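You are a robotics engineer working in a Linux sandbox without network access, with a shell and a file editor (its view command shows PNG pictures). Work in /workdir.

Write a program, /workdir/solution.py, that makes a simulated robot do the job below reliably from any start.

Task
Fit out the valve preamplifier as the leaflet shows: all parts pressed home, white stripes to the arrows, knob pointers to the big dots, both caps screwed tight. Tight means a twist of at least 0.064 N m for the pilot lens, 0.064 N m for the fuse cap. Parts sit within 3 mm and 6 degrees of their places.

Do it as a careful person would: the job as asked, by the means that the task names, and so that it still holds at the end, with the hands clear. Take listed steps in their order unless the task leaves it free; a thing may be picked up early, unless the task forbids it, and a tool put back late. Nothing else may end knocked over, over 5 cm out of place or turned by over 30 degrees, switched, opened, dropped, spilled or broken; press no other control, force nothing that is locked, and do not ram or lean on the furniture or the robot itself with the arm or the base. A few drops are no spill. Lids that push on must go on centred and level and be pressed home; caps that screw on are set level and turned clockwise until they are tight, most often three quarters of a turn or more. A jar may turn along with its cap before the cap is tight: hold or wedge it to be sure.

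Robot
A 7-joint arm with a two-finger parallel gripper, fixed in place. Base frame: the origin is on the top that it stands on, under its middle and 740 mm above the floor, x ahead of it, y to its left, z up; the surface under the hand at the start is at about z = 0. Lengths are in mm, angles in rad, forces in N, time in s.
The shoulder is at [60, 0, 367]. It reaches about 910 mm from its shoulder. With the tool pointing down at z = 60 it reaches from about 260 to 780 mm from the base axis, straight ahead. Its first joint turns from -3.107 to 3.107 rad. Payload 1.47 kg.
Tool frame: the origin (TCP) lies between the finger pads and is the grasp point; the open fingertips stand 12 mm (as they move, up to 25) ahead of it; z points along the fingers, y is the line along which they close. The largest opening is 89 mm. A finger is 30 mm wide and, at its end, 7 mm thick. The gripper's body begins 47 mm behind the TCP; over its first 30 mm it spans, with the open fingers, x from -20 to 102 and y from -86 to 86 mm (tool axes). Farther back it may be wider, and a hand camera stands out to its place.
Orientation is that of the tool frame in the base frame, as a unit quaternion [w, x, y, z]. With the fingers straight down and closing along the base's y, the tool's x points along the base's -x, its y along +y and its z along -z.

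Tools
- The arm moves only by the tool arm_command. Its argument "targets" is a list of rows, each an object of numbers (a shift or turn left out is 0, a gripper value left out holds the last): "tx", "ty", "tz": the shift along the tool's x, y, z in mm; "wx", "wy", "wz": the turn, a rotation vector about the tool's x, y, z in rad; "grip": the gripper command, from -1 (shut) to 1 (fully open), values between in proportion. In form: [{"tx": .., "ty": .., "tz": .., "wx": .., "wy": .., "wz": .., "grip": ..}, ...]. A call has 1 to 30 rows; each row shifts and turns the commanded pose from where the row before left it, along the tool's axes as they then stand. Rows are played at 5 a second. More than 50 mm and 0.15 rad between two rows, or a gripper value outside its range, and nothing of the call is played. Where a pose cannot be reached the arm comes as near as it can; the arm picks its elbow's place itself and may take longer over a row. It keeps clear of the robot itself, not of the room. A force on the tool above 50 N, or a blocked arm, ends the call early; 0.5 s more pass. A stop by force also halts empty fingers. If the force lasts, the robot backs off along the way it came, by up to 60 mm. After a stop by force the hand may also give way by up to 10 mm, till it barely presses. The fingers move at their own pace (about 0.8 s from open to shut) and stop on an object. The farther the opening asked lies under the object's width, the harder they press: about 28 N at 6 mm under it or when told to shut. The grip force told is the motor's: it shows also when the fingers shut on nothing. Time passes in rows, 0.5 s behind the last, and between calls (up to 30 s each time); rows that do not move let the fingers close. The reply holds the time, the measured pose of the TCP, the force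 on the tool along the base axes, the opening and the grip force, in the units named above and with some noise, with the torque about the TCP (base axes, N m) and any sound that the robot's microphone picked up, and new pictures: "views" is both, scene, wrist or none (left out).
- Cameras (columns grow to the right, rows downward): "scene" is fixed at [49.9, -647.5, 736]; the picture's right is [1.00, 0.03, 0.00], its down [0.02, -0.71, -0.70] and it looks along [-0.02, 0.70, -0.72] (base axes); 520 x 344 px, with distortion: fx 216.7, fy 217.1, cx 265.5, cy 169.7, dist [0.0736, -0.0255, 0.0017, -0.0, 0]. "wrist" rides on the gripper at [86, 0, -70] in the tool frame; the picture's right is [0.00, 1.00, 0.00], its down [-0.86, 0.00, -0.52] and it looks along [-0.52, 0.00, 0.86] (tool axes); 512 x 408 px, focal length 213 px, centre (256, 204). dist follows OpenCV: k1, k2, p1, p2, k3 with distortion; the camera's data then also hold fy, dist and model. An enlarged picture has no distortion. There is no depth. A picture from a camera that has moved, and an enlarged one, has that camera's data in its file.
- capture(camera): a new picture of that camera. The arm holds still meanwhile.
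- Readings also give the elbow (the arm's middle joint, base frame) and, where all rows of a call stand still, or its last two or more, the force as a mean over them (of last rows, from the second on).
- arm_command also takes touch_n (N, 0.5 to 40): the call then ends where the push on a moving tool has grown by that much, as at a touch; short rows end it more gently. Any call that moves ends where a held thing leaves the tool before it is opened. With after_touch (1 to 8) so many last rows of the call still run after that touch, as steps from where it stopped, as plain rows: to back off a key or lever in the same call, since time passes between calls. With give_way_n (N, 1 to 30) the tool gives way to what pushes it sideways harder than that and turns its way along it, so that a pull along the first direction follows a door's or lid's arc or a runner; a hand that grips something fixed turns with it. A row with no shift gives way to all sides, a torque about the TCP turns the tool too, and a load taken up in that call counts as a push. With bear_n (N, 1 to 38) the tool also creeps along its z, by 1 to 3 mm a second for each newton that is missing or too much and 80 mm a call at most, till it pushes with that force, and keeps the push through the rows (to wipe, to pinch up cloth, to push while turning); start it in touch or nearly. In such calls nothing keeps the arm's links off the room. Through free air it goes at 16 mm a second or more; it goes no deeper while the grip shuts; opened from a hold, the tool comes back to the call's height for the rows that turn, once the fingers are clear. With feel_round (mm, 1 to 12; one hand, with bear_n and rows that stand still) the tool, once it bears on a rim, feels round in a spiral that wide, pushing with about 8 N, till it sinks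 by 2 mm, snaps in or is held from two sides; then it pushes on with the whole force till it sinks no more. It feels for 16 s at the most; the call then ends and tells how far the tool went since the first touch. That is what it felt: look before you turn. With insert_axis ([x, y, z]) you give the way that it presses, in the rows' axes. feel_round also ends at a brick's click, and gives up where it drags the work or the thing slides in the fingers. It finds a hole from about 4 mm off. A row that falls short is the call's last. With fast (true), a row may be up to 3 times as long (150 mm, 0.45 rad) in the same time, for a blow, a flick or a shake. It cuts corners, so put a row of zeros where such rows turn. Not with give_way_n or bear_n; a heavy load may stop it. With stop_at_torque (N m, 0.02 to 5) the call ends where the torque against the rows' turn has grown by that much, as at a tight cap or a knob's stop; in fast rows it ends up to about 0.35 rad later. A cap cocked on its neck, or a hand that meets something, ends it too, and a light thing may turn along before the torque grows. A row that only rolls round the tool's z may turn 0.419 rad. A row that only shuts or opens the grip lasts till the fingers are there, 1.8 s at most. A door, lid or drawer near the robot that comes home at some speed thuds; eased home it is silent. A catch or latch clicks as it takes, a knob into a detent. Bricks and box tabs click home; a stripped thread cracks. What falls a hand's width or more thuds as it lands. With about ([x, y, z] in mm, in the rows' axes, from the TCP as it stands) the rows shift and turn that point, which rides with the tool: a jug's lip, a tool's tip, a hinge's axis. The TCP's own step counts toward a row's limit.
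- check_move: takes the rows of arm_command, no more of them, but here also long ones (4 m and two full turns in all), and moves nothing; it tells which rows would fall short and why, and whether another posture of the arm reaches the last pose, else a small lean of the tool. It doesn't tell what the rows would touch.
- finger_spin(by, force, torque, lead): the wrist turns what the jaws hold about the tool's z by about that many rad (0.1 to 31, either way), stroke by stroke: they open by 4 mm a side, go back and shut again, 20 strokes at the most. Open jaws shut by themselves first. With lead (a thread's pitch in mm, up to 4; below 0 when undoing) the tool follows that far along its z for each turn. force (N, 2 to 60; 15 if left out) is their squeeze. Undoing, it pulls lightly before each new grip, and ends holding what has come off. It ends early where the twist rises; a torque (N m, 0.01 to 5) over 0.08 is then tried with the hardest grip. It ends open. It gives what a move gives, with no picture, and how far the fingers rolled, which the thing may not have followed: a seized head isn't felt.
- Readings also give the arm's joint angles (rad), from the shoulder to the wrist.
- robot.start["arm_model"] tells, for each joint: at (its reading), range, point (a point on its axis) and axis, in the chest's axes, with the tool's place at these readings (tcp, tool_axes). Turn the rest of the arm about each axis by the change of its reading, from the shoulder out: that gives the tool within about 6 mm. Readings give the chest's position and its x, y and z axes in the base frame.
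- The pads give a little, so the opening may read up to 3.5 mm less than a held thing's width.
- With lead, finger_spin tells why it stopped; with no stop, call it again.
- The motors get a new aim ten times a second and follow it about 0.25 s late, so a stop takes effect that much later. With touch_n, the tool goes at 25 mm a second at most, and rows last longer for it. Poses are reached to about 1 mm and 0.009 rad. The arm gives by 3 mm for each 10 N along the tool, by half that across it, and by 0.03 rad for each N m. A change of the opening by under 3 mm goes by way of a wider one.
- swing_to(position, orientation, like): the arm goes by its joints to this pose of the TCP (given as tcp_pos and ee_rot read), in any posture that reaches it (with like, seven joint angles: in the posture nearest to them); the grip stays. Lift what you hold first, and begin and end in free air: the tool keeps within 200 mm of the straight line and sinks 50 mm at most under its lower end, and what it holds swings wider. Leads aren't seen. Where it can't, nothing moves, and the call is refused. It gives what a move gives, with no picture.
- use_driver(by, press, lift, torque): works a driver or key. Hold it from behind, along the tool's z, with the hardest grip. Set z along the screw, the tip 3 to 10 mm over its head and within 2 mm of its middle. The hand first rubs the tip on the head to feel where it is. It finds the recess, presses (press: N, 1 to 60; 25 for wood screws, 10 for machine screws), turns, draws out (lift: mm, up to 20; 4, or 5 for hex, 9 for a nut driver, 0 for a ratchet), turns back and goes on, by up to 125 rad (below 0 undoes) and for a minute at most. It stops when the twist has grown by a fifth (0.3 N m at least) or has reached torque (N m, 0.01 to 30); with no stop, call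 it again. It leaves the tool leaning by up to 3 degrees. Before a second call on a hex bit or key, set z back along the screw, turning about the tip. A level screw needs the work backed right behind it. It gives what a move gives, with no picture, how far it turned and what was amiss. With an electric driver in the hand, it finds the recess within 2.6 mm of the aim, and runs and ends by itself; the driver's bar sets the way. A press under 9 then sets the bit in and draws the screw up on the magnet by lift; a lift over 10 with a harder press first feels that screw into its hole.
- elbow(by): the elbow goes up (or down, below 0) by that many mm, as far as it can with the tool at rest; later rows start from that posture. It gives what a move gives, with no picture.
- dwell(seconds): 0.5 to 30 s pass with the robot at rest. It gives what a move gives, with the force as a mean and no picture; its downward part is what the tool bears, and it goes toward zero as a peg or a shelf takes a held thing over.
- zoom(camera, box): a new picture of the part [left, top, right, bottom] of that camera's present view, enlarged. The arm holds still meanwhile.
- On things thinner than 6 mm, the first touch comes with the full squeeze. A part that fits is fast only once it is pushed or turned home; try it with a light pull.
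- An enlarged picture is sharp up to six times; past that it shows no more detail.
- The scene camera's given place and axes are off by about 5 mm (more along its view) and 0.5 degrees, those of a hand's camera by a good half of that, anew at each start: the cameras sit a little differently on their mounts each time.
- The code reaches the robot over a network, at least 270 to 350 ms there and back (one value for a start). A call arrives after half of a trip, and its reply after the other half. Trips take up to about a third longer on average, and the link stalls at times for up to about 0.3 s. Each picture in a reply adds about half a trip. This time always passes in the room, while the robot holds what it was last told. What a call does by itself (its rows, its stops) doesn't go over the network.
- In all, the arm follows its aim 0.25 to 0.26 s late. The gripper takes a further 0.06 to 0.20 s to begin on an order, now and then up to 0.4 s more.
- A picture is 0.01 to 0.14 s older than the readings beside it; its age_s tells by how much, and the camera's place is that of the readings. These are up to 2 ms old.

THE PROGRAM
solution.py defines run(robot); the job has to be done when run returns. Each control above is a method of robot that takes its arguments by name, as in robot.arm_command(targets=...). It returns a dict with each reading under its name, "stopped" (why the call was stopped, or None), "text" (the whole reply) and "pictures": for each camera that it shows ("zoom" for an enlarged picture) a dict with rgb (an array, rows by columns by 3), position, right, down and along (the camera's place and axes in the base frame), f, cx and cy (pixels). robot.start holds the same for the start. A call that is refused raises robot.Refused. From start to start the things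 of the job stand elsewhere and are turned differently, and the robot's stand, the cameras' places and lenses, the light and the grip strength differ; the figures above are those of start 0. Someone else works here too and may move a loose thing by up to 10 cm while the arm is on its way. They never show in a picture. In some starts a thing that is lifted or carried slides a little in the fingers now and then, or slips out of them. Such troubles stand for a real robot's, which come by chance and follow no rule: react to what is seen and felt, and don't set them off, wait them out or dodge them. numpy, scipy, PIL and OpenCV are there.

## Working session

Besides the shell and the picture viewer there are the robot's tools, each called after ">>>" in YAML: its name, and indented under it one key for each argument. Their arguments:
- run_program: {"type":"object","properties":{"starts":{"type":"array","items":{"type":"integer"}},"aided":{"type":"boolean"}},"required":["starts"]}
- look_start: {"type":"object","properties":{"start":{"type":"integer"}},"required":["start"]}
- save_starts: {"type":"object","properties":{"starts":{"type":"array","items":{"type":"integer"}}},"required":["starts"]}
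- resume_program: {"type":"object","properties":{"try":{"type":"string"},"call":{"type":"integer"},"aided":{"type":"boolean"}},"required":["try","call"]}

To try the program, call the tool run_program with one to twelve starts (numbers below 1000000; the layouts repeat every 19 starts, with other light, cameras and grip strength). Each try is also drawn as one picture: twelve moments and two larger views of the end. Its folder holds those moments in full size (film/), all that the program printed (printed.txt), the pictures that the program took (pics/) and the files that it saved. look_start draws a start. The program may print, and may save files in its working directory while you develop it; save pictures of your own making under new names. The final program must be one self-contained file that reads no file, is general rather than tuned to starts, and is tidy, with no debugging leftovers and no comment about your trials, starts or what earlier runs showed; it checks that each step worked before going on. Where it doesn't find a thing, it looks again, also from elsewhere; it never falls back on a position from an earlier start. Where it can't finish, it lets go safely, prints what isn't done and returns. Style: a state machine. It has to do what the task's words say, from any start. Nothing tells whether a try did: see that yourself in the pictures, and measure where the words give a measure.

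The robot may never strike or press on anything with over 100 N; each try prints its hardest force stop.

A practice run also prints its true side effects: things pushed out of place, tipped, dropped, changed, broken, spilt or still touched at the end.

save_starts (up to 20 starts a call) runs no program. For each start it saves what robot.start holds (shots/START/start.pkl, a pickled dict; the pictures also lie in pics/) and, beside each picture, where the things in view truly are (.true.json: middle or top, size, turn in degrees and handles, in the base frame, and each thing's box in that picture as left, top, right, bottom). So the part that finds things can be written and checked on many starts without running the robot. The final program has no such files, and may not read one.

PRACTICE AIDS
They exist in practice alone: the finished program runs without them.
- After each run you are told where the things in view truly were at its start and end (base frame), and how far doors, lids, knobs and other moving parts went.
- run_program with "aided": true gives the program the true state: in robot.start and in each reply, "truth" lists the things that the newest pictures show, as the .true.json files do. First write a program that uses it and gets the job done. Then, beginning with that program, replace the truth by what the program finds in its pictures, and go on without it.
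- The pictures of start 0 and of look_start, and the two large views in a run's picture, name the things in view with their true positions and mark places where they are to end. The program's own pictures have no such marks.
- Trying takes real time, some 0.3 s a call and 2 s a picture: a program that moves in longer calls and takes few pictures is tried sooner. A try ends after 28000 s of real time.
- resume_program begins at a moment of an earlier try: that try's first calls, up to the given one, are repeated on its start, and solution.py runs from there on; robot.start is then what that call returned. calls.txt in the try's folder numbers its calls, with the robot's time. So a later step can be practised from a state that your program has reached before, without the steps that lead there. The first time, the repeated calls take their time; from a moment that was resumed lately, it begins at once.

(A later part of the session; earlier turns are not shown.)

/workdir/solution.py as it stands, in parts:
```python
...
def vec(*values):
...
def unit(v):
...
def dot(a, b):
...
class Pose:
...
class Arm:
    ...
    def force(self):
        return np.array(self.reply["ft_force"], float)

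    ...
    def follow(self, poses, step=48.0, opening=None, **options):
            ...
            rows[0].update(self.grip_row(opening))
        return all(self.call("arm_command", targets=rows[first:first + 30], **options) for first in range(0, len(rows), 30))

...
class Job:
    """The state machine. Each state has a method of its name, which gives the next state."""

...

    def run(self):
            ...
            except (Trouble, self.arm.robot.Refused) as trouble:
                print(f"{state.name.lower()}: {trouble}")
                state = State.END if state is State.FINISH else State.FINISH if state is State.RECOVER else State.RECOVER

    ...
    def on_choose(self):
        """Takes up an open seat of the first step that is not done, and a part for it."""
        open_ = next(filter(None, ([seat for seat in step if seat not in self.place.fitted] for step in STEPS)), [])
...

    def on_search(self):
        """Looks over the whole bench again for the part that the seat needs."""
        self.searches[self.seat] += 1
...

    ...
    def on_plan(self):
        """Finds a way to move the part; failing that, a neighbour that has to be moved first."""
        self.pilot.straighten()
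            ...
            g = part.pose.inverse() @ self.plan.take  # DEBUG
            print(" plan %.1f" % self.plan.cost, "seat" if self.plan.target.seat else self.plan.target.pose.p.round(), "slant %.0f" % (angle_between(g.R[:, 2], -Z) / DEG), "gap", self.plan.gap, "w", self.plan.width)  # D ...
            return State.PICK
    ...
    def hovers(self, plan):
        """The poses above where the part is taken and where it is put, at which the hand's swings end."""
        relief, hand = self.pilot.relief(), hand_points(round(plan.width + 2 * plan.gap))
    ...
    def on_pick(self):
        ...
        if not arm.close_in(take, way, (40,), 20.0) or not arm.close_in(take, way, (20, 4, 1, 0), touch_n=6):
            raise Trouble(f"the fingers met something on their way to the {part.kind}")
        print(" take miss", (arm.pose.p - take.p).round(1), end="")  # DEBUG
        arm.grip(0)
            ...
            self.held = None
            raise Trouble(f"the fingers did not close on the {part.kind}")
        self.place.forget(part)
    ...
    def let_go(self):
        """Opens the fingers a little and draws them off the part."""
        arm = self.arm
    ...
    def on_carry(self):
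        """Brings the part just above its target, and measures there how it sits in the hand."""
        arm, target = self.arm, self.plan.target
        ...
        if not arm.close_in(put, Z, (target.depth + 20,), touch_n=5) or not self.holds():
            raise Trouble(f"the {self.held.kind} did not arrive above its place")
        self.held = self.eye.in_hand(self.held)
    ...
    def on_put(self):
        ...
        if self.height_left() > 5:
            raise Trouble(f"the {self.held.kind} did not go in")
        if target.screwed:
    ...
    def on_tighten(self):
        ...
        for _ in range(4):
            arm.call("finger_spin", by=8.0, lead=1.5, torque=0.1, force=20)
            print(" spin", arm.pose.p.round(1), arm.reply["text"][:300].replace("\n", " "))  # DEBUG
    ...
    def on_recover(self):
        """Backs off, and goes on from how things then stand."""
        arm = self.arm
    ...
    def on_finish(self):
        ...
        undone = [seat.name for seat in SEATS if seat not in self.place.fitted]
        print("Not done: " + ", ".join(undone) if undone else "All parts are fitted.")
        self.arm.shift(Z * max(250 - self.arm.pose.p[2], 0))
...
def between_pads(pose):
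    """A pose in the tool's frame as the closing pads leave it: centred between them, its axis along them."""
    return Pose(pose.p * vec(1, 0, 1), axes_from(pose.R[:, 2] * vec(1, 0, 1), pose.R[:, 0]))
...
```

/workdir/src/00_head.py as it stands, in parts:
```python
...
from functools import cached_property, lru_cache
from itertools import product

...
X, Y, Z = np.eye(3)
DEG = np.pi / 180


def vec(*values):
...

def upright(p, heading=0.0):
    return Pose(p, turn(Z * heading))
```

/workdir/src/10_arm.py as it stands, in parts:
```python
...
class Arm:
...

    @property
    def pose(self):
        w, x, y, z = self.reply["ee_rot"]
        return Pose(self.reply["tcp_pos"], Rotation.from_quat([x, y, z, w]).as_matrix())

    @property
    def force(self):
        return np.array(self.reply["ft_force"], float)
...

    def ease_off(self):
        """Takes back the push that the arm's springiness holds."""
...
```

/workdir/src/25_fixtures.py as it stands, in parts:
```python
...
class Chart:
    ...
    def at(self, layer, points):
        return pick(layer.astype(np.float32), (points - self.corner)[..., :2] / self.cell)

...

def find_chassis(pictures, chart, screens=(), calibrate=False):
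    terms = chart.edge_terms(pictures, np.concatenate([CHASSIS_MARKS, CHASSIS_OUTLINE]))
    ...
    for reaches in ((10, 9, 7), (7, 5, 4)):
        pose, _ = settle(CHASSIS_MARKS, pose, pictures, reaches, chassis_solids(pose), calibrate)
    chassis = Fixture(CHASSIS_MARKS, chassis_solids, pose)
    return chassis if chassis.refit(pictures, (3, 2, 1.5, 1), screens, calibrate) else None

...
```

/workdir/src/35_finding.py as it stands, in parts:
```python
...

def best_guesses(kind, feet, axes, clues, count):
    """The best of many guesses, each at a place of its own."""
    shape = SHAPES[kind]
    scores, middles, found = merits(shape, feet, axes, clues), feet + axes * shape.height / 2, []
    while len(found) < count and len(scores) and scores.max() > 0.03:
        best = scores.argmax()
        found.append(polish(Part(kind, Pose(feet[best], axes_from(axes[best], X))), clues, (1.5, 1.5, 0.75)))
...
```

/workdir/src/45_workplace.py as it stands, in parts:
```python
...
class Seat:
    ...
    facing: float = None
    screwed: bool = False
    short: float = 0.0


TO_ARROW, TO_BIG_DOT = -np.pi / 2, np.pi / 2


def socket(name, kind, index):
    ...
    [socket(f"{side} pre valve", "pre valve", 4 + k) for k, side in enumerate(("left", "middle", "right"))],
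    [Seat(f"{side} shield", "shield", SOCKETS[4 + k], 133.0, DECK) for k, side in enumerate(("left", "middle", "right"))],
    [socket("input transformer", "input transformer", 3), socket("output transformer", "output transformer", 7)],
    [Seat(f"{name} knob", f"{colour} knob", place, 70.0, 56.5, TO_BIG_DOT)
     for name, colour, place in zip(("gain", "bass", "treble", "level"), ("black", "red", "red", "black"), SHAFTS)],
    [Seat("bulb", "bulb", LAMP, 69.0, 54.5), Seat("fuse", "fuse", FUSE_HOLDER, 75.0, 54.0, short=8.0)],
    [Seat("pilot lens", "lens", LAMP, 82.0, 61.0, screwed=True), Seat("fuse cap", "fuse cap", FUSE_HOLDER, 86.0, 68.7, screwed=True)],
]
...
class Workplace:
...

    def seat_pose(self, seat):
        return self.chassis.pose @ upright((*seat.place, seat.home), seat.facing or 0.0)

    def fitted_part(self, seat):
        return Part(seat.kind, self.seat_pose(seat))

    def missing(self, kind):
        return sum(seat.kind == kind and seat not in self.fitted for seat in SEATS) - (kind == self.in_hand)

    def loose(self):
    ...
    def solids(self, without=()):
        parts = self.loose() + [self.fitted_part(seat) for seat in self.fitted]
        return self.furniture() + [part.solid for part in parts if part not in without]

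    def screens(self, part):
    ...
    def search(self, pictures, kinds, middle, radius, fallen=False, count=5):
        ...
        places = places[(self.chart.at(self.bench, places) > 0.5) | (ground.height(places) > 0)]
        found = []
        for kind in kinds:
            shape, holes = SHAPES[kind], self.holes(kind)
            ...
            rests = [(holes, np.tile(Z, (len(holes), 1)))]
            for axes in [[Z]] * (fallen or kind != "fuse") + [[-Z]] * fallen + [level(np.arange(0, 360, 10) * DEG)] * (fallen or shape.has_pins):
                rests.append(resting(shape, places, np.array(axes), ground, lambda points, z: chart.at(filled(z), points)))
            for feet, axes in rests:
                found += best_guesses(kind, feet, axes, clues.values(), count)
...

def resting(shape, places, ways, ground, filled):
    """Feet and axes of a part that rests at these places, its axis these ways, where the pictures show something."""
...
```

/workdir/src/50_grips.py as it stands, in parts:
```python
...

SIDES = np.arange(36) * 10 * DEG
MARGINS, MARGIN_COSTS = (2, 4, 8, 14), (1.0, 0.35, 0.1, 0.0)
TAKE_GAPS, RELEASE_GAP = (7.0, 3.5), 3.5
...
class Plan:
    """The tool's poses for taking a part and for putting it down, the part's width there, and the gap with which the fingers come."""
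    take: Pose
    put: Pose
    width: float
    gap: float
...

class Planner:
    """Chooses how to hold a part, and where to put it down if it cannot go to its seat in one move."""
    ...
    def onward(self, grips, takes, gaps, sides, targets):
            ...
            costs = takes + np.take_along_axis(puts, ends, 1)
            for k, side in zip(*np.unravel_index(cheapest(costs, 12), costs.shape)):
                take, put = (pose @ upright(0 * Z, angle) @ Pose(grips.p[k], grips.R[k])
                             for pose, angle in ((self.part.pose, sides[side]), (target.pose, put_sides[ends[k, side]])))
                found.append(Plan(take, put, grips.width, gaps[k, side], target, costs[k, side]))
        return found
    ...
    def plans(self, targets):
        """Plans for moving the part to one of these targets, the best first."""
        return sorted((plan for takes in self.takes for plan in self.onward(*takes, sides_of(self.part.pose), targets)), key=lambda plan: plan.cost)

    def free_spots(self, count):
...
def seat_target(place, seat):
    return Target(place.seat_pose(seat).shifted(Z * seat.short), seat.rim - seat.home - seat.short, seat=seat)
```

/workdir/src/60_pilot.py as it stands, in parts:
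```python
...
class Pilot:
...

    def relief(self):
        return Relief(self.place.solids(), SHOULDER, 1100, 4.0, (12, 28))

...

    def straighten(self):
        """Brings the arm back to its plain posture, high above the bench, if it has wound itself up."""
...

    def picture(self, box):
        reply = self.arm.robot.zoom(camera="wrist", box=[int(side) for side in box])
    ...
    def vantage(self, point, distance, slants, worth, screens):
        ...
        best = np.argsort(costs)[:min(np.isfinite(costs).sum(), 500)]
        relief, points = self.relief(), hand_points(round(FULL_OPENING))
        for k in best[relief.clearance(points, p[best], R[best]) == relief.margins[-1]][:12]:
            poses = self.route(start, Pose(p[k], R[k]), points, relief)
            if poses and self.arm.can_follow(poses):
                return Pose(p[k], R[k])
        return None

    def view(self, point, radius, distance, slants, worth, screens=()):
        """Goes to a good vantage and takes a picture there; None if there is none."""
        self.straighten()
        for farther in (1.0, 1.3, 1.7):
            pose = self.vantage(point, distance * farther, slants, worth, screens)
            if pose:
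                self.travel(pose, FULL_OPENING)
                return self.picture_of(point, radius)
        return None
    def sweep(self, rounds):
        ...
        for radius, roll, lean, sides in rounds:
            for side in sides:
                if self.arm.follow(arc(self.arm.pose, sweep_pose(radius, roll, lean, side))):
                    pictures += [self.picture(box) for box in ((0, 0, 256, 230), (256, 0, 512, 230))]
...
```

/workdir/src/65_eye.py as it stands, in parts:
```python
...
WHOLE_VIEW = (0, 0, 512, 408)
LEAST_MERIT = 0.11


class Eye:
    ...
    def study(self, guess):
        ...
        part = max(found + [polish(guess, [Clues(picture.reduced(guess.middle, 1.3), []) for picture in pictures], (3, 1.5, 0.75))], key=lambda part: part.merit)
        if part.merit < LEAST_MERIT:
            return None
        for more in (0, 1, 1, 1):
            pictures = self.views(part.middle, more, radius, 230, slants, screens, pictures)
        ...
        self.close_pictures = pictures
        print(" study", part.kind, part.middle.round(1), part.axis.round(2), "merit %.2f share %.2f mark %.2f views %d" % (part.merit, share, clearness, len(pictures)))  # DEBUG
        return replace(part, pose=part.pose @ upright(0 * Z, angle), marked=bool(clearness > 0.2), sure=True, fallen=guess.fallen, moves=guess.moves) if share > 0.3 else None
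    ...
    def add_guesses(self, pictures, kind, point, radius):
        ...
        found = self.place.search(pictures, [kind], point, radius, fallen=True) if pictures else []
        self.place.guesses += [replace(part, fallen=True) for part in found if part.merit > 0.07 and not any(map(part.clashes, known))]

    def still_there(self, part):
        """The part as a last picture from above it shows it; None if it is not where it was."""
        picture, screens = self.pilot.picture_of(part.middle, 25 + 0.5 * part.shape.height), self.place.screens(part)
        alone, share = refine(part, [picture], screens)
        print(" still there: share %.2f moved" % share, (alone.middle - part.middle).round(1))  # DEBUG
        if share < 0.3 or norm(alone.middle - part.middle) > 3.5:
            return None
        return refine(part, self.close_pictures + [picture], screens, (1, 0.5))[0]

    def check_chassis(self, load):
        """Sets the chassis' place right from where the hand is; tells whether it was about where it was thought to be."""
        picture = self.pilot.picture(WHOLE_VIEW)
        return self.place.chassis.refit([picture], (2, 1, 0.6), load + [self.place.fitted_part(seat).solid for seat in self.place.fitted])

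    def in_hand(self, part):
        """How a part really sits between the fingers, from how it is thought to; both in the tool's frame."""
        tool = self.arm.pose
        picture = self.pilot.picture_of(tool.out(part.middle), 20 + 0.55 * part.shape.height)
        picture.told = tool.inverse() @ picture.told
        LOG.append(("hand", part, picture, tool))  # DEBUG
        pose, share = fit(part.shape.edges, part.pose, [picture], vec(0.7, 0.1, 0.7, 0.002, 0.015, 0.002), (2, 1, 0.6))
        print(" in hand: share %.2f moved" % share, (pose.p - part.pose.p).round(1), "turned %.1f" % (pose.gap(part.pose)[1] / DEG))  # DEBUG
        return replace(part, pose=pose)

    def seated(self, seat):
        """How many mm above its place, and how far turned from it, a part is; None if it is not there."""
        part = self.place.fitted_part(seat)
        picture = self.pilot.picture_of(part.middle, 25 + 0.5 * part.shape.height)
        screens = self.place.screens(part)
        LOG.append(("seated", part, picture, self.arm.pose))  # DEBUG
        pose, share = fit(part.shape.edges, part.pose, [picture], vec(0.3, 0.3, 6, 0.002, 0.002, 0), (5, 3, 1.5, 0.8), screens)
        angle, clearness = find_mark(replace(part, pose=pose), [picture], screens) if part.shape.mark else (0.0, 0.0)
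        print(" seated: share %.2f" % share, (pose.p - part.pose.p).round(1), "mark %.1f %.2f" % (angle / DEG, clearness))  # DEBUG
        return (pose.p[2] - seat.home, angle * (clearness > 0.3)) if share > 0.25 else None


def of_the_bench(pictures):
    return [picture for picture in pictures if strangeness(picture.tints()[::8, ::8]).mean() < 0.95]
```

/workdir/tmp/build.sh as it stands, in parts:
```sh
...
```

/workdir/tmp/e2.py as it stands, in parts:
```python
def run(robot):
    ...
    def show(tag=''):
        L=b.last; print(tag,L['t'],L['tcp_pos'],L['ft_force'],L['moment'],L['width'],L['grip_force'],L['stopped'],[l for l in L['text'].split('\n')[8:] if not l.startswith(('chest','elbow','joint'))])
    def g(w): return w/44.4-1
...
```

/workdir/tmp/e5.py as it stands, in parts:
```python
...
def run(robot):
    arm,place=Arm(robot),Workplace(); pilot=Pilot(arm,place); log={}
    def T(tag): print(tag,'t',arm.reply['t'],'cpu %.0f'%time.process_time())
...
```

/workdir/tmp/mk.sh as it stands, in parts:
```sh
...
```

```bash
cd /workdir && df -h . | tail -1 && python3 - <<'E'
import re
def sub(f,a,b,n=1):
    s=open(f).read(); assert s.count(a)>=1,(f,a); open(f,'w').write(s.replace(a,b,n))

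# arm: trimming
sub('src/10_arm.py','''    def ease_off(self):''','''    def trim(self, goal, **options):
        """Takes out what the joints' friction has left of a miss across the upright."""
        for _ in range(5):
            print("", (self.pose.p - goal.p)[:2].round(1), end="")  # DEBUG
            if norm((self.pose.p - goal.p)[:2]) > 0.4 and not self.follow([goal], **options):
                return False
        return True

    def ease_off(self):''')

# pilot
s=open('src/60_pilot.py').read()
a=s.index('    def straighten(self):'); b=s.index('    def picture(self, box):')
s=s[:a]+'''    def straighten(self, anyway=False):
        """Brings the arm back to its plain posture, high above the bench, if it has begun to wind itself up."""
        arm, joints = self.arm, np.abs(self.arm.reply["joint angles"])
        if anyway or joints[2] > 0.9 or joints[4] > 1.9:
            print(" straighten", arm.reply["joint angles"], end="")  # DEBUG
            side, roll = np.clip(bearing(arm.pose.p), -1.5, 1.5), np.clip(wrist_parts(arm.pose.p, arm.pose.R)[0], 2, 4.3)
            rest = sweep_pose(380, roll / DEG, 0, side / DEG).shifted(Z * 60)
            arm.follow(self.route(arm.pose, rest, self.points(), self.relief()) or [arm.pose.shifted(Z * (rest.p[2] - arm.pose.p[2]))])
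            if arm.pose.p[2] > 300:
                x, y, z, w = Rotation.from_matrix(rest.R).as_quat()
                arm.call("swing_to", position=rest.p.tolist(), orientation=[w, x, y, z], like=[side, -0.3, 0, 2.1, 0, 1.3, np.pi - roll])
            print(" ->", arm.reply["joint angles"])  # DEBUG

    def points(self, opening=None):
        """Points all over the hand and what it holds, as it is and once it has this opening."""
        return np.r_[hand_points(*{round(self.arm.width), round(opening or self.arm.width)}), self.load]

    def travel(self, goal, opening=None):
        arm = self.arm
        poses = self.route(arm.pose, goal, self.points(opening), self.relief())
        if poses is None:
            raise Trouble("there is no free way for the hand")
        if not arm.follow([pose for pose, last in zip(poses, [arm.pose] + poses) if max(pose.gap(last)) > 1e-3] or [goal], opening=opening):
            raise Trouble(f"the arm was stopped on its way: {arm.reply['stopped'] or 'out of reach'}")

'''+s[b:]
s=s.replace('''        relief, points = self.relief(), hand_points(round(FULL_OPENING))
        for k in best[relief.clearance(points, p[best], R[best]) == relief.margins[-1]][:12]:
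            poses = self.route(start, Pose(p[k], R[k]), points, relief)
            if poses and self.arm.can_follow(poses):
                return Pose(p[k], R[k])
        return None
''','''        relief, points = self.relief(), self.points(self.opening)
        free = [Pose(p[k], R[k]) for k in best[relief.clearance(points, p[best], R[best]) == relief.margins[-1]][:40]]
        routes = filter(None, (self.route(start, pose, points, relief) for pose in unlike(free, lambda pose: [pose])))
        return next((poses[-1] for poses in islice(routes, 3) if self.arm.can_follow(poses)), None)
''')
s=s.replace('''        self.straighten()
        for farther in (1.0, 1.3, 1.7):
            pose = self.vantage(point, distance * farther, slants, worth, screens)
            if pose:
                self.travel(pose, FULL_OPENING)
''','''        for farther in (1.0, 1.3, 1.0, 1.7):
            self.straighten(anyway=farther == 1.3)
            pose = self.vantage(point, distance * farther, slants, worth, screens)
            if pose:
                self.travel(pose, self.opening)
''')
s=s.replace('''    def relief(self):
''','''    @property
    def opening(self):
        """The opening for looking about: wide, unless the hand holds something."""
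        return None if len(self.load) else FULL_OPENING

    def relief(self):
''',1)
s=s.replace('''            for side in sides:
                if self.arm.follow''','''            self.straighten()
            for side in sides:
                if self.arm.follow''')
open('src/60_pilot.py','w').write(s)
sub('src/00_head.py','from itertools import product','from itertools import islice, product')
sub('src/00_head.py','''def upright(p, heading=0.0):
    return Pose(p, turn(Z * heading))
''','''def upright(p, heading=0.0):
    return Pose(p, turn(Z * heading))


def unlike(choices, poses_of):
    """These choices without those whose poses are nearly those of an earlier one."""
    kept = []
    for choice in choices:
        poses = poses_of(choice)
        if not any(all(norm(a.p - b.p) < 40 and np.sum(a.R * b.R) > 2.95 for a, b in zip(poses, earlier)) for earlier in kept):
            kept.append(poses)
            yield choice
''')

# planner
sub('src/50_grips.py','cheapest(costs, 12), costs.shape','cheapest(costs, 60), costs.shape')
sub('src/50_grips.py','''        return sorted((plan for takes in self.takes for plan in self.onward(*takes, sides_of(self.part.pose), targets)), key=lambda plan: plan.cost)
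''','''        return best_first(plan for takes in self.takes for plan in self.onward(*takes, sides_of(self.part.pose), targets))

    def plans_as_held(self, tool, width, targets):
        """The same for a part that the tool, at this pose, already holds."""
        grip, nothing = self.part.pose.inverse() @ tool, np.zeros((1, 1))
        return best_first(self.onward(Grips(width, grip.p[None], grip.R[None], nothing[0]), nothing, nothing, nothing[0], targets))
''')
sub('src/50_grips.py','''class Planner:''','''def best_first(plans):
    return list(islice(unlike(sorted(plans, key=lambda plan: plan.cost), lambda plan: [plan.take, plan.put]), 8))


class Planner:''')
sub('src/45_workplace.py','SOCKETS[4 + k], 133.0, DECK)','SOCKETS[4 + k], 133.0, 54.3)')
sub('src/45_workplace.py','place, 70.0, 56.5, TO_BIG_DOT','place, 70.0, 56.2, TO_BIG_DOT')
sub('src/45_workplace.py','82.0, 61.0, screwed','82.0, 62.3, screwed')
sub('src/45_workplace.py','86.0, 68.7, screwed','86.0, 69.9, screwed')
sub('src/45_workplace.py','''    screwed: bool = False
    short: float = 0.0
''','''    screwed: bool = False
    short: float = 0.0

    @property
    def snaps(self):
        return not self.screwed and not self.short
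''')
E
grep -n "in_hand\|load" src/*.py | wc -l
```

```text
/dev/vda        252G  2.5G   79G   3% /
15
```

```bash
cd /workdir && python3 - <<'E'
s=open('src/65_eye.py').read()
a=s.index('    def still_there(self, part):'); b=s.index('def of_the_bench')
s=s[:a]+'''    def still_there(self, part):
        """The part as a last picture from above it shows it; None if it is not where it was."""
        picture, screens = self.pilot.picture_of(part.middle, 25 + 0.5 * part.shape.height), self.place.screens(part)
        alone, share = refine(part, [picture], screens)
        LOG.append(("hover", part, self.close_pictures + [picture], TRUTH[0]))  # DEBUG
        print(" still there: share %.2f moved" % share, (alone.middle - part.middle).round(1))  # DEBUG
        if share < 0.3 or norm(alone.middle - part.middle) > 3.5:
            return None
        return refine(part, self.close_pictures + [picture], screens, (1, 0.5))[0]

    def chassis_stayed(self, load):
        """Whether a picture from where the hand is shows the chassis at its known place."""
        picture, chassis = self.pilot.picture(WHOLE_VIEW), self.place.chassis
        screens = load + chassis.solids + self.place.fitted_solids(chassis.pose)
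        pose, share = settle(chassis.marks, chassis.pose, [picture], (3, 1.5, 0.8), screens)
        below = chassis.pose.into(self.arm.pose.p)
        print(" chassis %.2f" % share, (pose.out(below) - self.arm.pose.p).round(1), end="")  # DEBUG
        return share > 0.45 and norm(pose.out(below) - self.arm.pose.p) < 2

    def find_chassis_again(self):
        place = self.place
        middle = place.chassis.pose.out(Z * DECK)
        pictures = self.views(middle, 3, 260, 330, (0.2, 0.45))
        screens = place.fitted_solids(place.chassis.pose)
        if not (pictures and place.chassis.refit(pictures, (5, 3, 1.5, 0.8), screens)):
            found = pictures and find_chassis(pictures, Chart(middle, 350, 5.0), place.fitted_solids)
            if not found:
                raise Trouble("the chassis is not to be seen")
            place.chassis = found
        print(" chassis again", (place.chassis.pose.out(Z * DECK) - middle).round(1))  # DEBUG

    def hand_picture(self, part):
        tool = self.arm.pose
        picture = self.pilot.picture_of(tool.out(part.middle), 20 + 0.55 * part.shape.height)
        picture.told = tool.inverse() @ picture.told
        LOG.append(("hand", part, picture, tool, TRUTH[0]))  # DEBUG
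        return picture

    def in_hand(self, part):
        """How a part really sits between the fingers, from how it is thought to; both in the tool's frame."""
        picture, down = self.hand_picture(part), unit(-self.arm.pose.R[2] * vec(1, 0, 1))
        pivot, turns = part.pose.p + part.axis * dot(part.axis, 10 * Z - part.pose.p), turn(np.outer(SLIDES[:, 2], Y))
        feet = pivot + turns @ (part.pose.p - pivot) + SLIDES[:, :2] @ [down, np.cross(down, Y)]
        scores = agreements(part.shape, feet, turns @ part.axis, [Clues(picture.reduced(part.middle, 2.0), [])], 72)[0][:, 0]
        scores = scores * np.exp(-0.15 * norm(SLIDES / vec(14, 4, 0.26)))
        best, stayed = scores.argmax(), scores[norm(SLIDES / vec(1, 1, 0.05)) < 1.5].max()
        slid = scores[best] > 1.25 * stayed
        pose, share = fit(part.shape.edges, Pose(feet[best], turns[best] @ part.pose.R) if slid else part.pose, [picture],
                          vec(0.7, 0.1, 0.7, 0.002, 0.015, 0.002) * (1 + slid), (2, 1, 0.6))
        print(" in hand: %.2f/%.2f" % (scores[best], stayed), SLIDES[best].round(2), "SLID" * int(slid), "share %.2f moved" % share, (pose.p - part.pose.p).round(1), "%.1f" % (pose.gap(part.pose)[1] / DEG), off_truth(replace(part, pose=self.arm.pose @ pose)))  # DEBUG
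        return replace(part, pose=pose)

    def inspect(self, seat):
        """The part in a seat, seen from more sides if the first picture leaves doubt; None if it is not there."""
        part = self.place.fitted_part(seat)
        radius, screens = 25 + 0.5 * part.shape.height, self.place.screens(part)
        pictures = [self.pilot.picture_of(part.middle, radius)]
        for more, reaches in ((0, (2, 1)), (2, (8, 5, 3, 1.5, 0.8))):
            pictures = self.views(part.middle, more, radius, 230, (0.35, 0.6), screens, pictures)
            pose, share = fit(part.shape.edges, part.pose, pictures, vec(0.7, 0.7, 6, 0.002, 0.002, 0), reaches, screens)
            angle, clearness = find_mark(replace(part, pose=pose), pictures, screens) if part.shape.mark else (0.0, 0.0)
            seen = replace(part, pose=pose @ upright(0 * Z, angle * (clearness > 0.3)))
            print(" seated: share %.2f" % share, (pose.p - part.pose.p).round(1), "mark %.1f %.2f" % (angle / DEG, clearness), off_truth(part))  # DEBUG
            shift, twist = part.pose.gap(seen.pose)
            if share > 0.45 and shift < (4.5 if seat.screwed else 2) and twist < 3.5 * DEG:
                break
        LOG.append(("seated", part, pictures, TRUTH[0]))  # DEBUG
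        return seen if share > 0.35 else None


'''+s[b:]
s=s.replace('''LEAST_MERIT = 0.11
''','''LEAST_MERIT = 0.11
SLIDES = np.array(list(product(range(-6, 15), range(-4, 5), np.arange(-15, 16, 3) * DEG)))
''')
s=s.replace('''clearness, len(pictures)))  # DEBUG''','''clearness, len(pictures)), off_truth(replace(part, pose=part.pose @ upright(0 * Z, angle))))  # DEBUG''')
s=s.replace('''        return True

    def study''','''        print("survey", place.chassis.pose.p.round(1), "%.1f" % (heading_of(place.chassis.pose.R[:, 0]) / DEG), len(place.loose()), self.pilot.lens.error.round(3))  # DEBUG
        LOG.append(("world", world_of(place), self.pilot.lens))  # DEBUG
        return True

    def study''')
s=s.replace('''        if part.merit < LEAST_MERIT:
''','''        if part.merit < LEAST_MERIT:
            print(" study: nothing at", guess.kind, guess.middle.round(), "%.2f -> %.2f" % (guess.merit, part.merit), len(pictures))  # DEBUG
''')
s=s.replace('''        self.place.guesses += [replace(part, fallen=True)''','''        print(" seek", kind, point.round(), radius, [(part.middle.round().tolist(), round(float(part.merit), 2)) for part in sorted(found, key=lambda part: -part.merit)[:4]])  # DEBUG
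        self.place.guesses += [replace(part, fallen=True)''')
open('src/65_eye.py','w').write(s)

s=open('src/25_fixtures.py').read()
s=s.replace('''def find_chassis(pictures, chart, screens=(), calibrate=False):''','''def find_chassis(pictures, chart, fitted=lambda pose: [], calibrate=False):
    """The chassis; fitted gives the parts that stand on it, if it has a given pose."""''')
s=s.replace("reaches, chassis_solids(pose), calibrate)","reaches, chassis_solids(pose) + fitted(pose), calibrate)")
s=s.replace("(3, 2, 1.5, 1), screens, calibrate) else None","(3, 2, 1.5, 1), fitted(pose), calibrate) else None")
open('src/25_fixtures.py','w').write(s)

s=open('src/45_workplace.py').read()
s=s.replace('''    def seat_pose(self, seat):
        return self.chassis.pose @ upright((*seat.place, seat.home), seat.facing or 0.0)

    def fitted_part(self, seat):
        return Part(seat.kind, self.seat_pose(seat))
''','''    def fitted_part(self, seat):
        return seat.part(self.chassis.pose)

    def fitted_solids(self, chassis):
        return [seat.part(chassis).solid for seat in self.fitted]
''')
s=s.replace('''        return not self.screwed and not self.short
''','''        return not self.screwed and not self.short

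    def part(self, chassis):
        """Its part as it is to sit, on a chassis with this pose."""
        return Part(self.kind, chassis @ upright((*self.place, self.home), self.facing or 0.0))
''')
s=s.replace('''        parts = self.loose() + [self.fitted_part(seat) for seat in self.fitted]
        return self.furniture() + [part.solid for part in parts if part not in without]
''','''        if not self.chassis:
            return ROBOT_SOLIDS
        return self.furniture() + self.fitted_solids(self.chassis.pose) + [part.solid for part in self.loose() if part not in without]
''')
open('src/45_workplace.py','w').write(s)
s=open('src/50_grips.py').read()
s=s.replace("place.seat_pose(seat).shifted","place.fitted_part(seat).pose.shifted")
open('src/50_grips.py','w').write(s)
E
cat > src/70_job.py <<'E'


# ----------------------------------------------------------------------- job

class State(Enum):
    SURVEY = auto()
    CHOOSE = auto()
    SEARCH = auto()
    LOOK = auto()
    PLAN = auto()
    PICK = auto()
    CARRY = auto()
    PUT = auto()
    TIGHTEN = auto()
    PRESS = auto()
    CHECK = auto()
    RECOVER = auto()
    SET_DOWN = auto()
    FINISH = auto()
    END = auto()


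MOST_ROUNDS, MOST_SEARCHES, MOST_SETBACKS = 12, 3, 5
PUSH = 11.0


class Job:
    """The state machine. Each state has a method of its name, which gives the next state."""

    def __init__(self, robot):
        self.arm, self.place = Arm(robot), Workplace()
        self.pilot = Pilot(self.arm, self.place)
        self.eye = Eye(self.pilot)
        self.seat = self.part = self.plan = self.held = None
        self.rounds, self.searches, self.setbacks = Counter(), Counter(), 0

    def run(self):
        state = State.SURVEY
        while state is not State.END:
            try:
                state = getattr(self, "on_" + state.name.lower())()
            except (Trouble, self.arm.robot.Refused) as trouble:
                print(f"{state.name.lower()}: {trouble}")
                self.setbacks += 1
                state = State.END if state is State.FINISH else State.RECOVER if self.setbacks <= MOST_SETBACKS else State.FINISH

    def on_survey(self):
        return State.CHOOSE if self.eye.survey() else State.FINISH

    def on_choose(self):
        """Takes up an open seat of the first step that is not done, and a part for it."""
        open_ = next(filter(None, ([seat for seat in step if seat not in self.place.fitted] for step in STEPS)), [])
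        self.seat, self.setbacks = min(open_, key=lambda seat: self.rounds[seat] // 4, default=None), 0
        if self.seat is None or self.rounds[self.seat] >= MOST_ROUNDS:
            return State.FINISH
        self.rounds[self.seat] += 1
        self.part = next((part for part in self.place.loose() if part.kind == self.seat.kind), None)
        print("==", self.seat.name, "t", round(self.arm.reply["t"]))  # DEBUG
        return State.LOOK if self.part else State.SEARCH

    def on_search(self):
        """Looks over the whole bench again for the part that the seat needs."""
        self.searches[self.seat.kind] += 1
        if self.searches[self.seat.kind] > MOST_SEARCHES:
            return State.FINISH
        self.eye.seek_everywhere(self.seat.kind, SWEEPS[self.searches[self.seat.kind] % 2])
        return State.CHOOSE

    def on_look(self):
        guess, self.part = self.part, self.eye.study(self.part)
        self.place.forget(guess)
        if self.part:
            self.place.note(self.part)
        if self.part and self.part.kind == guess.kind:
            return State.PLAN
        if guess.merit > 0.14 or guess.sure:
            self.eye.seek(guess.kind, guess.middle, 130)
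        return State.CHOOSE

    def on_plan(self):
        """Finds a way to move the part; failing that, a neighbour that has to be moved first."""
        planner, part = Planner(self.place, self.part), self.part
        wanted = part.kind == self.seat.kind and part.marked
        choices = [(lambda: [seat_target(self.place, self.seat)] * wanted, 0), (planner.standing_targets, 1.3), (planner.lying_targets, 3.2)]
        for again in (False, True):
            self.pilot.straighten(anyway=again)
            self.plan = None
            for targets, least in choices[:2 if part.stands else 3]:
                if self.plan is None or self.plan.cost > least + 0.7 * part.moves:
                    better = [plan for plan in planner.plans(targets()) if self.plan is None or plan.cost < self.plan.cost]
                    self.plan = next(filter(self.is_possible, better), self.plan)
            if self.plan:
                g = part.pose.inverse() @ self.plan.take  # DEBUG
                print(" plan %.1f" % self.plan.cost, "seat" if self.plan.target.seat else self.plan.target.pose.p.round(), "slant %.0f" % (angle_between(g.R[:, 2], -Z) / DEG), "gap", self.plan.gap, "w", self.plan.width)  # DEBUG
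                return State.PICK
        print(" no plan; takes", len(planner.takes))  # DEBUG
        LOG.append(("noplan", world_of(self.place), part))  # DEBUG
        neighbours = sorted(self.place.loose(), key=lambda other: norm(other.middle - part.middle))[1:5]
        self.part = next((other for other in neighbours if Planner(self.place, part, [other]).takes), None)
        return State.LOOK if self.part and not planner.takes else State.CHOOSE

    def hovers(self, plan):
        """The poses above where the part is taken and where it is put, at which the hand's swings end."""
        relief, hand = self.pilot.relief(), hand_points(round(plan.width + 2 * plan.gap))
        load = (plan.put.inverse() @ plan.goal).out(self.part.shape.skin())
        return (self.pilot.hover(plan.take.shifted(40 * way_out(plan.take.R)), hand, relief),
                self.pilot.hover(plan.put.shifted(Z * (plan.target.depth + 25)), np.r_[hand, load], relief))

    def is_possible(self, plan):
        first, second = self.hovers(plan)
        relief, hand = self.pilot.relief(), hand_points(round(plan.width + 2 * plan.gap))
        legs = [self.pilot.route(*ends, hand, relief) for ends in ((self.arm.pose, first), (first, second))]
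        return all(legs) and self.arm.can_follow(legs[0] + [plan.take], legs[1] + [plan.put])

    def on_pick(self):
        arm, plan = self.arm, self.plan
        self.pilot.travel(self.hovers(plan)[0], plan.width + 2 * plan.gap)
        part = self.eye.still_there(self.part)
        if part is None:
            return State.LOOK
        take, way = part.pose @ self.part.pose.inverse() @ plan.take, way_out(plan.take.R)
        if not arm.close_in(take, way, (40,), 20.0) or not arm.close_in(take, way, (20, 4, 1, 0), touch_n=6):
            raise Trouble(f"the fingers met something on their way to the {part.kind}")
        print(" take miss", (arm.pose.p - take.p).round(1), end="")  # DEBUG
        arm.grip(0)
        print(" width", arm.width, "force", arm.force, arm.reply["grip_force"])  # DEBUG
        if not self.holds():
            arm.grip(plan.width + 2 * plan.gap)
            raise Trouble(f"the fingers did not close on the {part.kind}")
        self.place.forget(part)
        self.hold(replace(part, pose=between_pads(arm.pose.inverse() @ part.pose)))
        self.eye.hand_picture(self.held)  # DEBUG
        if not arm.shift(way * 30, 10.0):
            raise Trouble(f"the {part.kind} did not come up: {arm.reply['stopped']}")
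        return State.CARRY

    def hold(self, part):
        """Notes what is in the hand, in the tool's frame."""
        self.held, self.place.in_hand = part, part and part.kind
        self.pilot.load = part.pose.out(part.shape.skin()) if part else np.zeros((0, 3))

    def holds(self):
        return -4.5 < self.arm.width - self.plan.width < 5

    def let_go(self):
        """Opens the fingers a little and draws them off the part."""
        arm = self.arm
        arm.ease_off()
        arm.grip(self.plan.width + 2 * RELEASE_GAP)
        self.hold(None)
        arm.shift(way_out(arm.pose.R) * 30, 10.0)
        arm.follow([self.pilot.hover(arm.pose, self.pilot.points(), self.pilot.relief())], 20.0)

    @property
    def put_pose(self):
        return self.plan.goal @ self.held.pose.inverse()

    def on_carry(self):
        """Brings the part just above its target, and measures there how it sits in the hand."""
        arm, pilot, target = self.arm, self.pilot, self.plan.target
        for _ in range(2):
            pilot.travel(pilot.hover(self.put_pose.shifted(Z * (target.depth + 25)), pilot.points(), pilot.relief()))
            if not target.seat or self.eye.chassis_stayed([replace(self.held, pose=arm.pose @ self.held.pose).solid]):
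                break
            before = self.place.chassis.pose
            self.eye.find_chassis_again()
            self.plan.goal = self.place.chassis.pose @ before.inverse() @ self.plan.goal
        else:
            pilot.travel(pilot.hover(self.put_pose.shifted(Z * (target.depth + 25)), pilot.points(), pilot.relief()))
        if not arm.close_in(self.put_pose, Z, (target.depth + 20,), touch_n=5) or not self.holds():
            raise Trouble(f"the {self.held.kind} did not arrive above its place")
        self.hold(self.eye.in_hand(self.held))
        return State.PUT

    def height_left(self):
        return self.arm.pose.p[2] - self.put_pose.p[2]

    def on_put(self):
        arm, target, put = self.arm, self.plan.target, self.put_pose
        snaps, arm.news = target.seat is not None and target.seat.snaps, ""
        free = arm.close_in(put, Z, (target.depth + 9, target.depth + 4), touch_n=5)
        print(" trim", end="")  # DEBUG
        free = free and arm.trim(put.shifted(Z * (target.depth + 3)), touch_n=5)
        if free and arm.close_in(put, Z, np.arange(17, target.depth - 6, 20)[::-1], 4.0, touch_n=5):
            arm.follow([put.shifted(-Z * (6 if snaps else 0 if target.seat and target.seat.short else 3))], 1.5, touch_n=PUSH if snaps else 3)
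        print(" put", (arm.pose.p - put.p).round(1), arm.force, "snap" in arm.news, end="")  # DEBUG

        def arrived():
            return "heard: snap" in arm.news if snaps else self.height_left() < 2.5

        if target.depth and not arrived() and self.holds():
            arm.ease_off()
            arm.call("arm_command", targets=[{}] * 3, bear_n=PUSH, feel_round=4, insert_axis=(-Z @ arm.pose.R).tolist())
            print(" felt", (arm.pose.p - put.p).round(1), arm.force, "snap" in arm.news, str(arm.reply["stopped"])[:90], end="")  # DEBUG
        print()  # DEBUG
        if not self.holds() or not (arrived() or self.height_left() < 5):
            raise Trouble(f"the {self.held.kind} did not go in")
        if target.screwed:
            return State.TIGHTEN
        if target.seat:
            self.place.fitted.append(self.seat)
        else:
            self.place.note(replace(self.held, pose=self.plan.goal, moves=self.held.moves + 1))
        pressed = snaps and arrived()
        self.let_go()
        return State.CHOOSE if not target.seat else State.CHECK if pressed else State.PRESS

    def on_tighten(self):
        arm = self.arm
        arm.ease_off()
        for _ in range(5):
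            arm.call("finger_spin", by=8.0, lead=1.5, torque=0.1, force=20)
            print(" spin", (arm.pose.p - self.put_pose.p).round(1), arm.reply["text"].split("chest axes")[-1][60:].replace("\n", " "))  # DEBUG
            if "rose" in arm.reply["text"]:
                break
        self.place.fitted.append(self.seat)
        self.let_go()
        return State.CHECK

    def on_press(self):
        """Presses a part home from above, with the fingers shut."""
        arm, pilot, part = self.arm, self.pilot, self.place.fitted_part(self.seat)
        top = part.pose.out(Z * (part.shape.height + fingertip(0)))
        roll = wrist_parts(arm.pose.p, arm.pose.R)[0]
        press = Pose(top, wrist_axes(bearing(top), np.clip(roll, 1, 5.3), 0 * Z))
        pilot.travel(pilot.hover(press.shifted(Z * 30), pilot.points(1), pilot.relief()), 1)
        if arm.close_in(press, Z, (20, 14), touch_n=5):
            arm.follow([press.shifted(-Z * 5)], 1.5, touch_n=PUSH if self.seat.snaps else 5)
        print(" pressed", (arm.pose.p - press.p).round(1), arm.force)  # DEBUG
        arm.follow([press.shifted(Z * 50)], 20.0)
        arm.grip(50)
        return State.CHECK

    def on_check(self):
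        self.eye.inspect(self.seat)
        return State.CHOOSE

    def on_recover(self):
        """Backs off, and goes on from how things then stand."""
        arm, place = self.arm, self.place
        lost, lost_at = place.in_hand if self.held and not self.holds() else None, arm.pose.p
        print(" recover", arm.pose.p.round(), arm.force, arm.width, arm.reply["stopped"], arm.reply["joint angles"], self.held and off_truth(replace(self.held, pose=arm.pose @ self.held.pose)))  # DEBUG
        if lost:
            self.hold(None)
        arm.shift((Z if self.held else way_out(arm.pose.R)) * 40, 10.0)
        if not place.chassis:
            return State.SURVEY
        arm.follow([self.pilot.hover(arm.pose, self.pilot.points(), self.pilot.relief())], 20.0)
        self.pilot.straighten(anyway=True)
        if self.held:
            return State.CARRY if self.setbacks < 3 else State.SET_DOWN
        if lost:
            self.eye.seek(lost, lost_at, 200)
        return State.CHOOSE

    def on_set_down(self):
        """Finds a place on the bench for a part that will not go where it should."""
        planner = Planner(self.place, replace(self.held, pose=self.arm.pose @ self.held.pose))
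        plans = planner.plans_as_held(self.arm.pose, self.plan.width, planner.standing_targets() + planner.lying_targets())
        if not plans:
            return State.FINISH
        self.plan = plans[min(self.setbacks - 3, len(plans) - 1)]
        print(" set down", self.plan.goal.p.round())  # DEBUG
        return State.CARRY

    def on_finish(self):
        """Lets go, takes the hand clear, and says what is not done."""
        undone = [seat.name for seat in SEATS if seat not in self.place.fitted]
        print("Not done: " + ", ".join(undone) if undone else "All parts are fitted.")
        if self.held:
            self.arm.shift(-Z * self.arm.pose.p[2], 10.0, touch_n=4)
            self.let_go()
        self.arm.shift(Z * max(260 - self.arm.pose.p[2], 0))
        return State.END


def between_pads(pose):
    """A pose in the tool's frame as the closing pads leave it: centred between them, its axis along them."""
    return Pose(pose.p * vec(1, 0, 1), axes_from(pose.R[:, 2] * vec(1, 0, 1), pose.R[:, 0]))


def run(robot):
    Job(robot).run()
E
python3 - <<'E'
s=open('/workdir/src/50_grips.py').read()
s=s.replace('''    """The tool's poses for taking a part and for putting it down, the part's width there, and the gap with which the fingers come."""
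    take: Pose
    put: Pose
''','''    """The tool's poses for taking and putting a part, the part's pose in the end, its width, and the gap with which the fingers come."""
    take: Pose
    put: Pose
    goal: Pose
''')
s=s.replace("Plan(take, put, grips.width","Plan(take, put, put @ take.inverse() @ self.part.pose, grips.width")
open('/workdir/src/50_grips.py','w').write(s)
E
cat > tmp/dbg.py <<'E'


import pickle,time,traceback
LOG=[]; TRUTH=[None]
np.set_printoptions(suppress=True,legacy='1.25')
def plain(o):
    if isinstance(o,dict): return {k:plain(v) for k,v in o.items()}
    if isinstance(o,(list,tuple)): return [plain(v) for v in o]
    if isinstance(o,(Pose,Part,Picture,Lens)): return dict(plain(o.__dict__),cls=type(o).__name__)
    return o
def world_of(w):
    return dict(chassis=w.chassis.pose,rack=w.rack and w.rack.pose,stand=w.stand and w.stand.pose,leaflet=w.leaflet,guesses=list(w.guesses),bare=w.bare,bench=w.bench,fitted=[SEATS.index(s) for s in w.fitted])
def off_truth(part):
    T=[t for t in TRUTH[0] or [] if 'centre' in t and abs(max(t['size'])-max(part.shape.height,2*part.shape.radius))<2.6]
    if not T: return ''
    t=min(T,key=lambda t:norm(t['centre']-part.middle)); yaw=heading_of(part.pose.R[:,0])/DEG+(-90 if 'knob' in part.kind else 90)
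    return 'TRUE%s tilt %d/%d'%((t['centre']-part.middle).round(1),t.get('tilt',-1),round(angle_between(part.axis,Z)/DEG))+(' yaw %.1f'%((t['yaw']-yaw+180)%360-180) if part.shape.mark and part.stands else '')
_out=None; _print=print
def print(*a,**k):
    global _out
    if _out is None: _out=open('debug.txt','w')
    _print(*a,file=_out,**k); _out.flush()
    if LOG:
        with open('log.pk','ab') as f:
            while LOG: pickle.dump(plain(LOG.pop(0)),f)
class Watched:
    def __init__(s,robot): s.robot=robot; s.start=robot.start; s.Refused=robot.Refused; s.t0=time.time(); s.n=0; s.text=open('texts.txt','w')
    def __getattr__(s,name):
        def f(**k):
            s.n+=1
            if time.time()-s.t0>3900: raise RuntimeError('watchdog')
            r=getattr(s.robot,name)(**k)
            if r.get('truth') is not None: TRUTH[0]=r['truth']
            t=r['text']; extra=[l for l in t.split('\n') if not l.startswith(('t:','tcp_pos','ee_rot','ft_force','moment','width','grip_force','joint angles','elbow','chest','mean force'))]
            s.text.write('%d %s %s %s %s %s %s | %s\n'%(s.n,name,r.get('t'),r.get('tcp_pos'),r.get('ft_force'),r.get('width'),r.get('joint angles'),' '.join(extra)[:400])); s.text.flush()
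            return r
        return f
def run(robot):
    job=Job(Watched(robot))
    try: job.run()
    except Exception:
        print(traceback.format_exc()); _print(traceback.format_exc()[-300:])
    _print('fitted',len(job.place.fitted),'t',job.arm.reply['t'],'cpu %.0f'%time.process_time())
E
sh tmp/mk.sh tmp/dbg.py && python3 -c "
import sys; sys.path.insert(0,'.'); import solution" && python3 -m pyflakes solution.py 2>/dev/null; export OMP_NUM_THREADS=1; python3 tmp/t25.py q 20 22
```

```text
20 left power valve [ 90. 556.  18.] r557 ly171 2.5(sl60 c15) 3.8(sl60 c22) - 6.8s
20 fuse [152. 128.  16.] r158 up 3.7(sl-30 c4) 4.9(sl-30 c4) - 1.8s
22 right power valve [ 501. -334.   18.] r553 ly15 2.3(sl-60 c17) 2.9(sl-60 c23) - 1.7s
22 level knob [164. -76.  10.] r129 up - 2.3(sl-30 c8) - 0.6s
```

```bash
cd /workdir && export OMP_NUM_THREADS=1 OPENBLAS_NUM_THREADS=1 && free -m && cat > tmp/t30.py <<'E'
from ds import *
import resource
mem=lambda t:print(t,resource.getrusage(0).ru_maxrss//1024,'%.0f'%time.process_time())
mem('start'); P=survey(22,False); mem('load')
w=Workplace(); w.chassis=find_chassis(P,Chart(SHOULDER+X*100,800,5.0),calibrate=True); mem('chassis')
measure_bench_tint(P,w.chassis.pose); P=of_the_bench(P); w.take_stock(P); mem('stock')
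w.guesses=w.search(P,list(SHAPES),w.chassis.pose.p,650); mem('search')
w.search(P,['shield'],w.chassis.pose.p,700,fallen=True); mem('fallen')
for p in w.loose()[:6]: pl=Planner(w,p); pl.plans(pl.standing_targets())
mem('plan')
E
python3 tmp/t30.py; sed -i "s/'cpu %.0f'%time.process_time())/'cpu %.0f'%time.process_time(),'MB',__import__('resource').getrusage(0).ru_maxrss\/\/1024)/" tmp/dbg.py; sh tmp/mk.sh tmp/dbg.py
```

```text
               total        used        free      shared  buff/cache   available
Mem:            3987         307        3635          13         267        3679
Swap:              0           0           0
start 79 1
load 106 1
chassis 151 11
stock 171 30
search 545 89
fallen 598 135
plan 598 151
```

```bash
cd /workdir && export OMP_NUM_THREADS=1 OPENBLAS_NUM_THREADS=1 && python3 - <<'E'
s=open('src/45_workplace.py').read()
a=s.index('def resting(')
s=s[:a]+'''def resting(shape, places, axis, ground, filled):
    """Feet and axes of a part that rests at these places, its axis this way, where the pictures show something."""
    floors = np.max([ground.height(places + end * shape.height * axis) for end in (-0.25, 0, 0.25)], 0)
    rise = shape.radius if abs(axis[2]) < 0.5 else shape.height / 2
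    feet, raised = places + np.outer(floors + rise, Z) - axis * shape.height / 2, floors > RACK_TOP
    for start, end, paint in shape.paints:
        if paint != "mirror":
            along = (start[1] + end[1]) / 2
            kept = raised | (filled(feet + axis * along, 10 * round((rise + axis[2] * (along - shape.height / 2)) / 10)) > 0.4)
            feet, raised = feet[kept], raised[kept]
    return feet, np.tile(axis, (len(feet), 1))
'''
s=s.replace('''            for axes in [[Z]] * (fallen or kind != "fuse") + [[-Z]] * fallen + [level(np.arange(0, 360, 10) * DEG)] * (fallen or shape.has_pins):
                rests.append(resting(shape, places, np.array(axes), ground, lambda points, z: chart.at(filled(z), points)))
''','''            for axes in [[Z]] * (fallen or kind != "fuse") + [[-Z]] * fallen + [level(SIDES)] * (fallen or shape.has_pins):
                ways = [resting(shape, places, axis, ground, lambda points, z: chart.at(filled(z), points)) for axis in axes]
                rests.append([np.concatenate(column) for column in zip(*ways)])
''')
open('src/45_workplace.py','w').write(s)
s=open('src/50_grips.py').read().replace("SIDES = np.arange(36) * 10 * DEG\n","")
open('src/50_grips.py','w').write(s)
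s=open('src/00_head.py').read().replace("DEG = np.pi / 180\n","DEG = np.pi / 180\nSIDES = np.arange(36) * 10 * DEG\n")
open('src/00_head.py','w').write(s)
s=open('src/25_fixtures.py').read().replace("return pick(layer.astype(np.float32), (points","return pick(layer.astype(np.float32, copy=False), (points")
open('src/25_fixtures.py','w').write(s)
s=open('src/35_finding.py').read()
s=s.replace('''    scores, middles, found = merits(shape, feet, axes, clues), feet + axes * shape.height / 2, []
''','''    batches = np.array_split(np.arange(len(feet)), len(feet) // 40000 + 1)
    scores = np.concatenate([merits(shape, feet[some], axes[some], clues) for some in batches])
    middles, found = feet + axes * shape.height / 2, []
''')
open('src/35_finding.py','w').write(s)
E
sh tmp/build.sh; python3 tmp/t30.py
```

```text
start 79 1
load 105 2
chassis 151 13
stock 171 34
search 223 93
fallen 427 142
plan 427 158
```

```bash
cd /workdir && export OMP_NUM_THREADS=1 OPENBLAS_NUM_THREADS=1 && python3 - <<'E'
s=open('src/45_workplace.py').read()
a=s.index('        found = []\n        for kind in kinds:'); b=s.index('def resting(')
s=s[:a]+'''        found, lots = [], np.array_split(places, len(places) // 6000 + 1)
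        for kind in kinds:
            shape, holes = SHAPES[kind], self.holes(kind)
            holes = holes[norm((holes - middle)[:, :2]) < radius]
            found += best_guesses(kind, [(holes, np.tile(Z, (len(holes), 1)))], clues.values(), count)
            for axes in [[Z]] * (fallen or kind != "fuse") + [[-Z]] * fallen + [level(SIDES)] * (fallen or shape.has_pins):
                rests = (resting(shape, lot, np.array(axes), ground, lambda points, z: chart.at(filled(z), points)) for lot in lots)
                found += best_guesses(kind, rests, clues.values(), count)
        return self.unfitted(found)


def resting(shape, places, ways, ground, filled):
    """Feet and axes of a part that rests at these places, its axis these ways, where the pictures show something."""
    axes, middles = np.repeat(ways, len(places), 0), np.tile(places, (len(ways), 1))
    floors = np.max([ground.height(middles + end * shape.height * axes) for end in (-0.25, 0, 0.25)], 0)
    rise = shape.radius if abs(ways[0, 2]) < 0.5 else shape.height / 2
    feet, raised = middles + np.outer(floors + rise, Z) - axes * shape.height / 2, floors > RACK_TOP
    for start, end, paint in shape.paints:
        if paint != "mirror":
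            along = (start[1] + end[1]) / 2
            kept = raised | (filled(feet + axes * along, 10 * round((rise + ways[0, 2] * (along - shape.height / 2)) / 10)) > 0.4)
            feet, axes, raised = feet[kept], axes[kept], raised[kept]
    return feet, axes
'''
open('src/45_workplace.py','w').write(s)
s=open('src/35_finding.py').read()
s=s.replace('''def best_guesses(kind, feet, axes, clues, count):
    """The best of many guesses, each at a place of its own."""
    shape = SHAPES[kind]
    batches = np.array_split(np.arange(len(feet)), len(feet) // 40000 + 1)
    scores = np.concatenate([merits(shape, feet[some], axes[some], clues) for some in batches])
''','''def best_guesses(kind, lots, clues, count):
    """The best of many lots of feet and axes, each at a place of its own."""
    shape, hopeful = SHAPES[kind], []
    for feet, axes in lots:
        scores = merits(shape, feet, axes, clues)
        hopeful.append([column[scores > 0.03] for column in (feet, axes, scores)])
    feet, axes, scores = map(np.concatenate, zip(*hopeful))
''').replace("while len(found) < count and len(scores) and scores.max() > 0.03:","while len(found) < count and scores.any():")
open('src/35_finding.py','w').write(s)
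E
sh tmp/build.sh; python3 tmp/t30.py
```

```text
start 79 1
load 105 1
chassis 151 12
stock 170 33
search 220 98
fallen 242 144
plan 242 160
```

```bash
cd /workdir && sh tmp/mk.sh tmp/dbg.py
```

```text
(no output)
```

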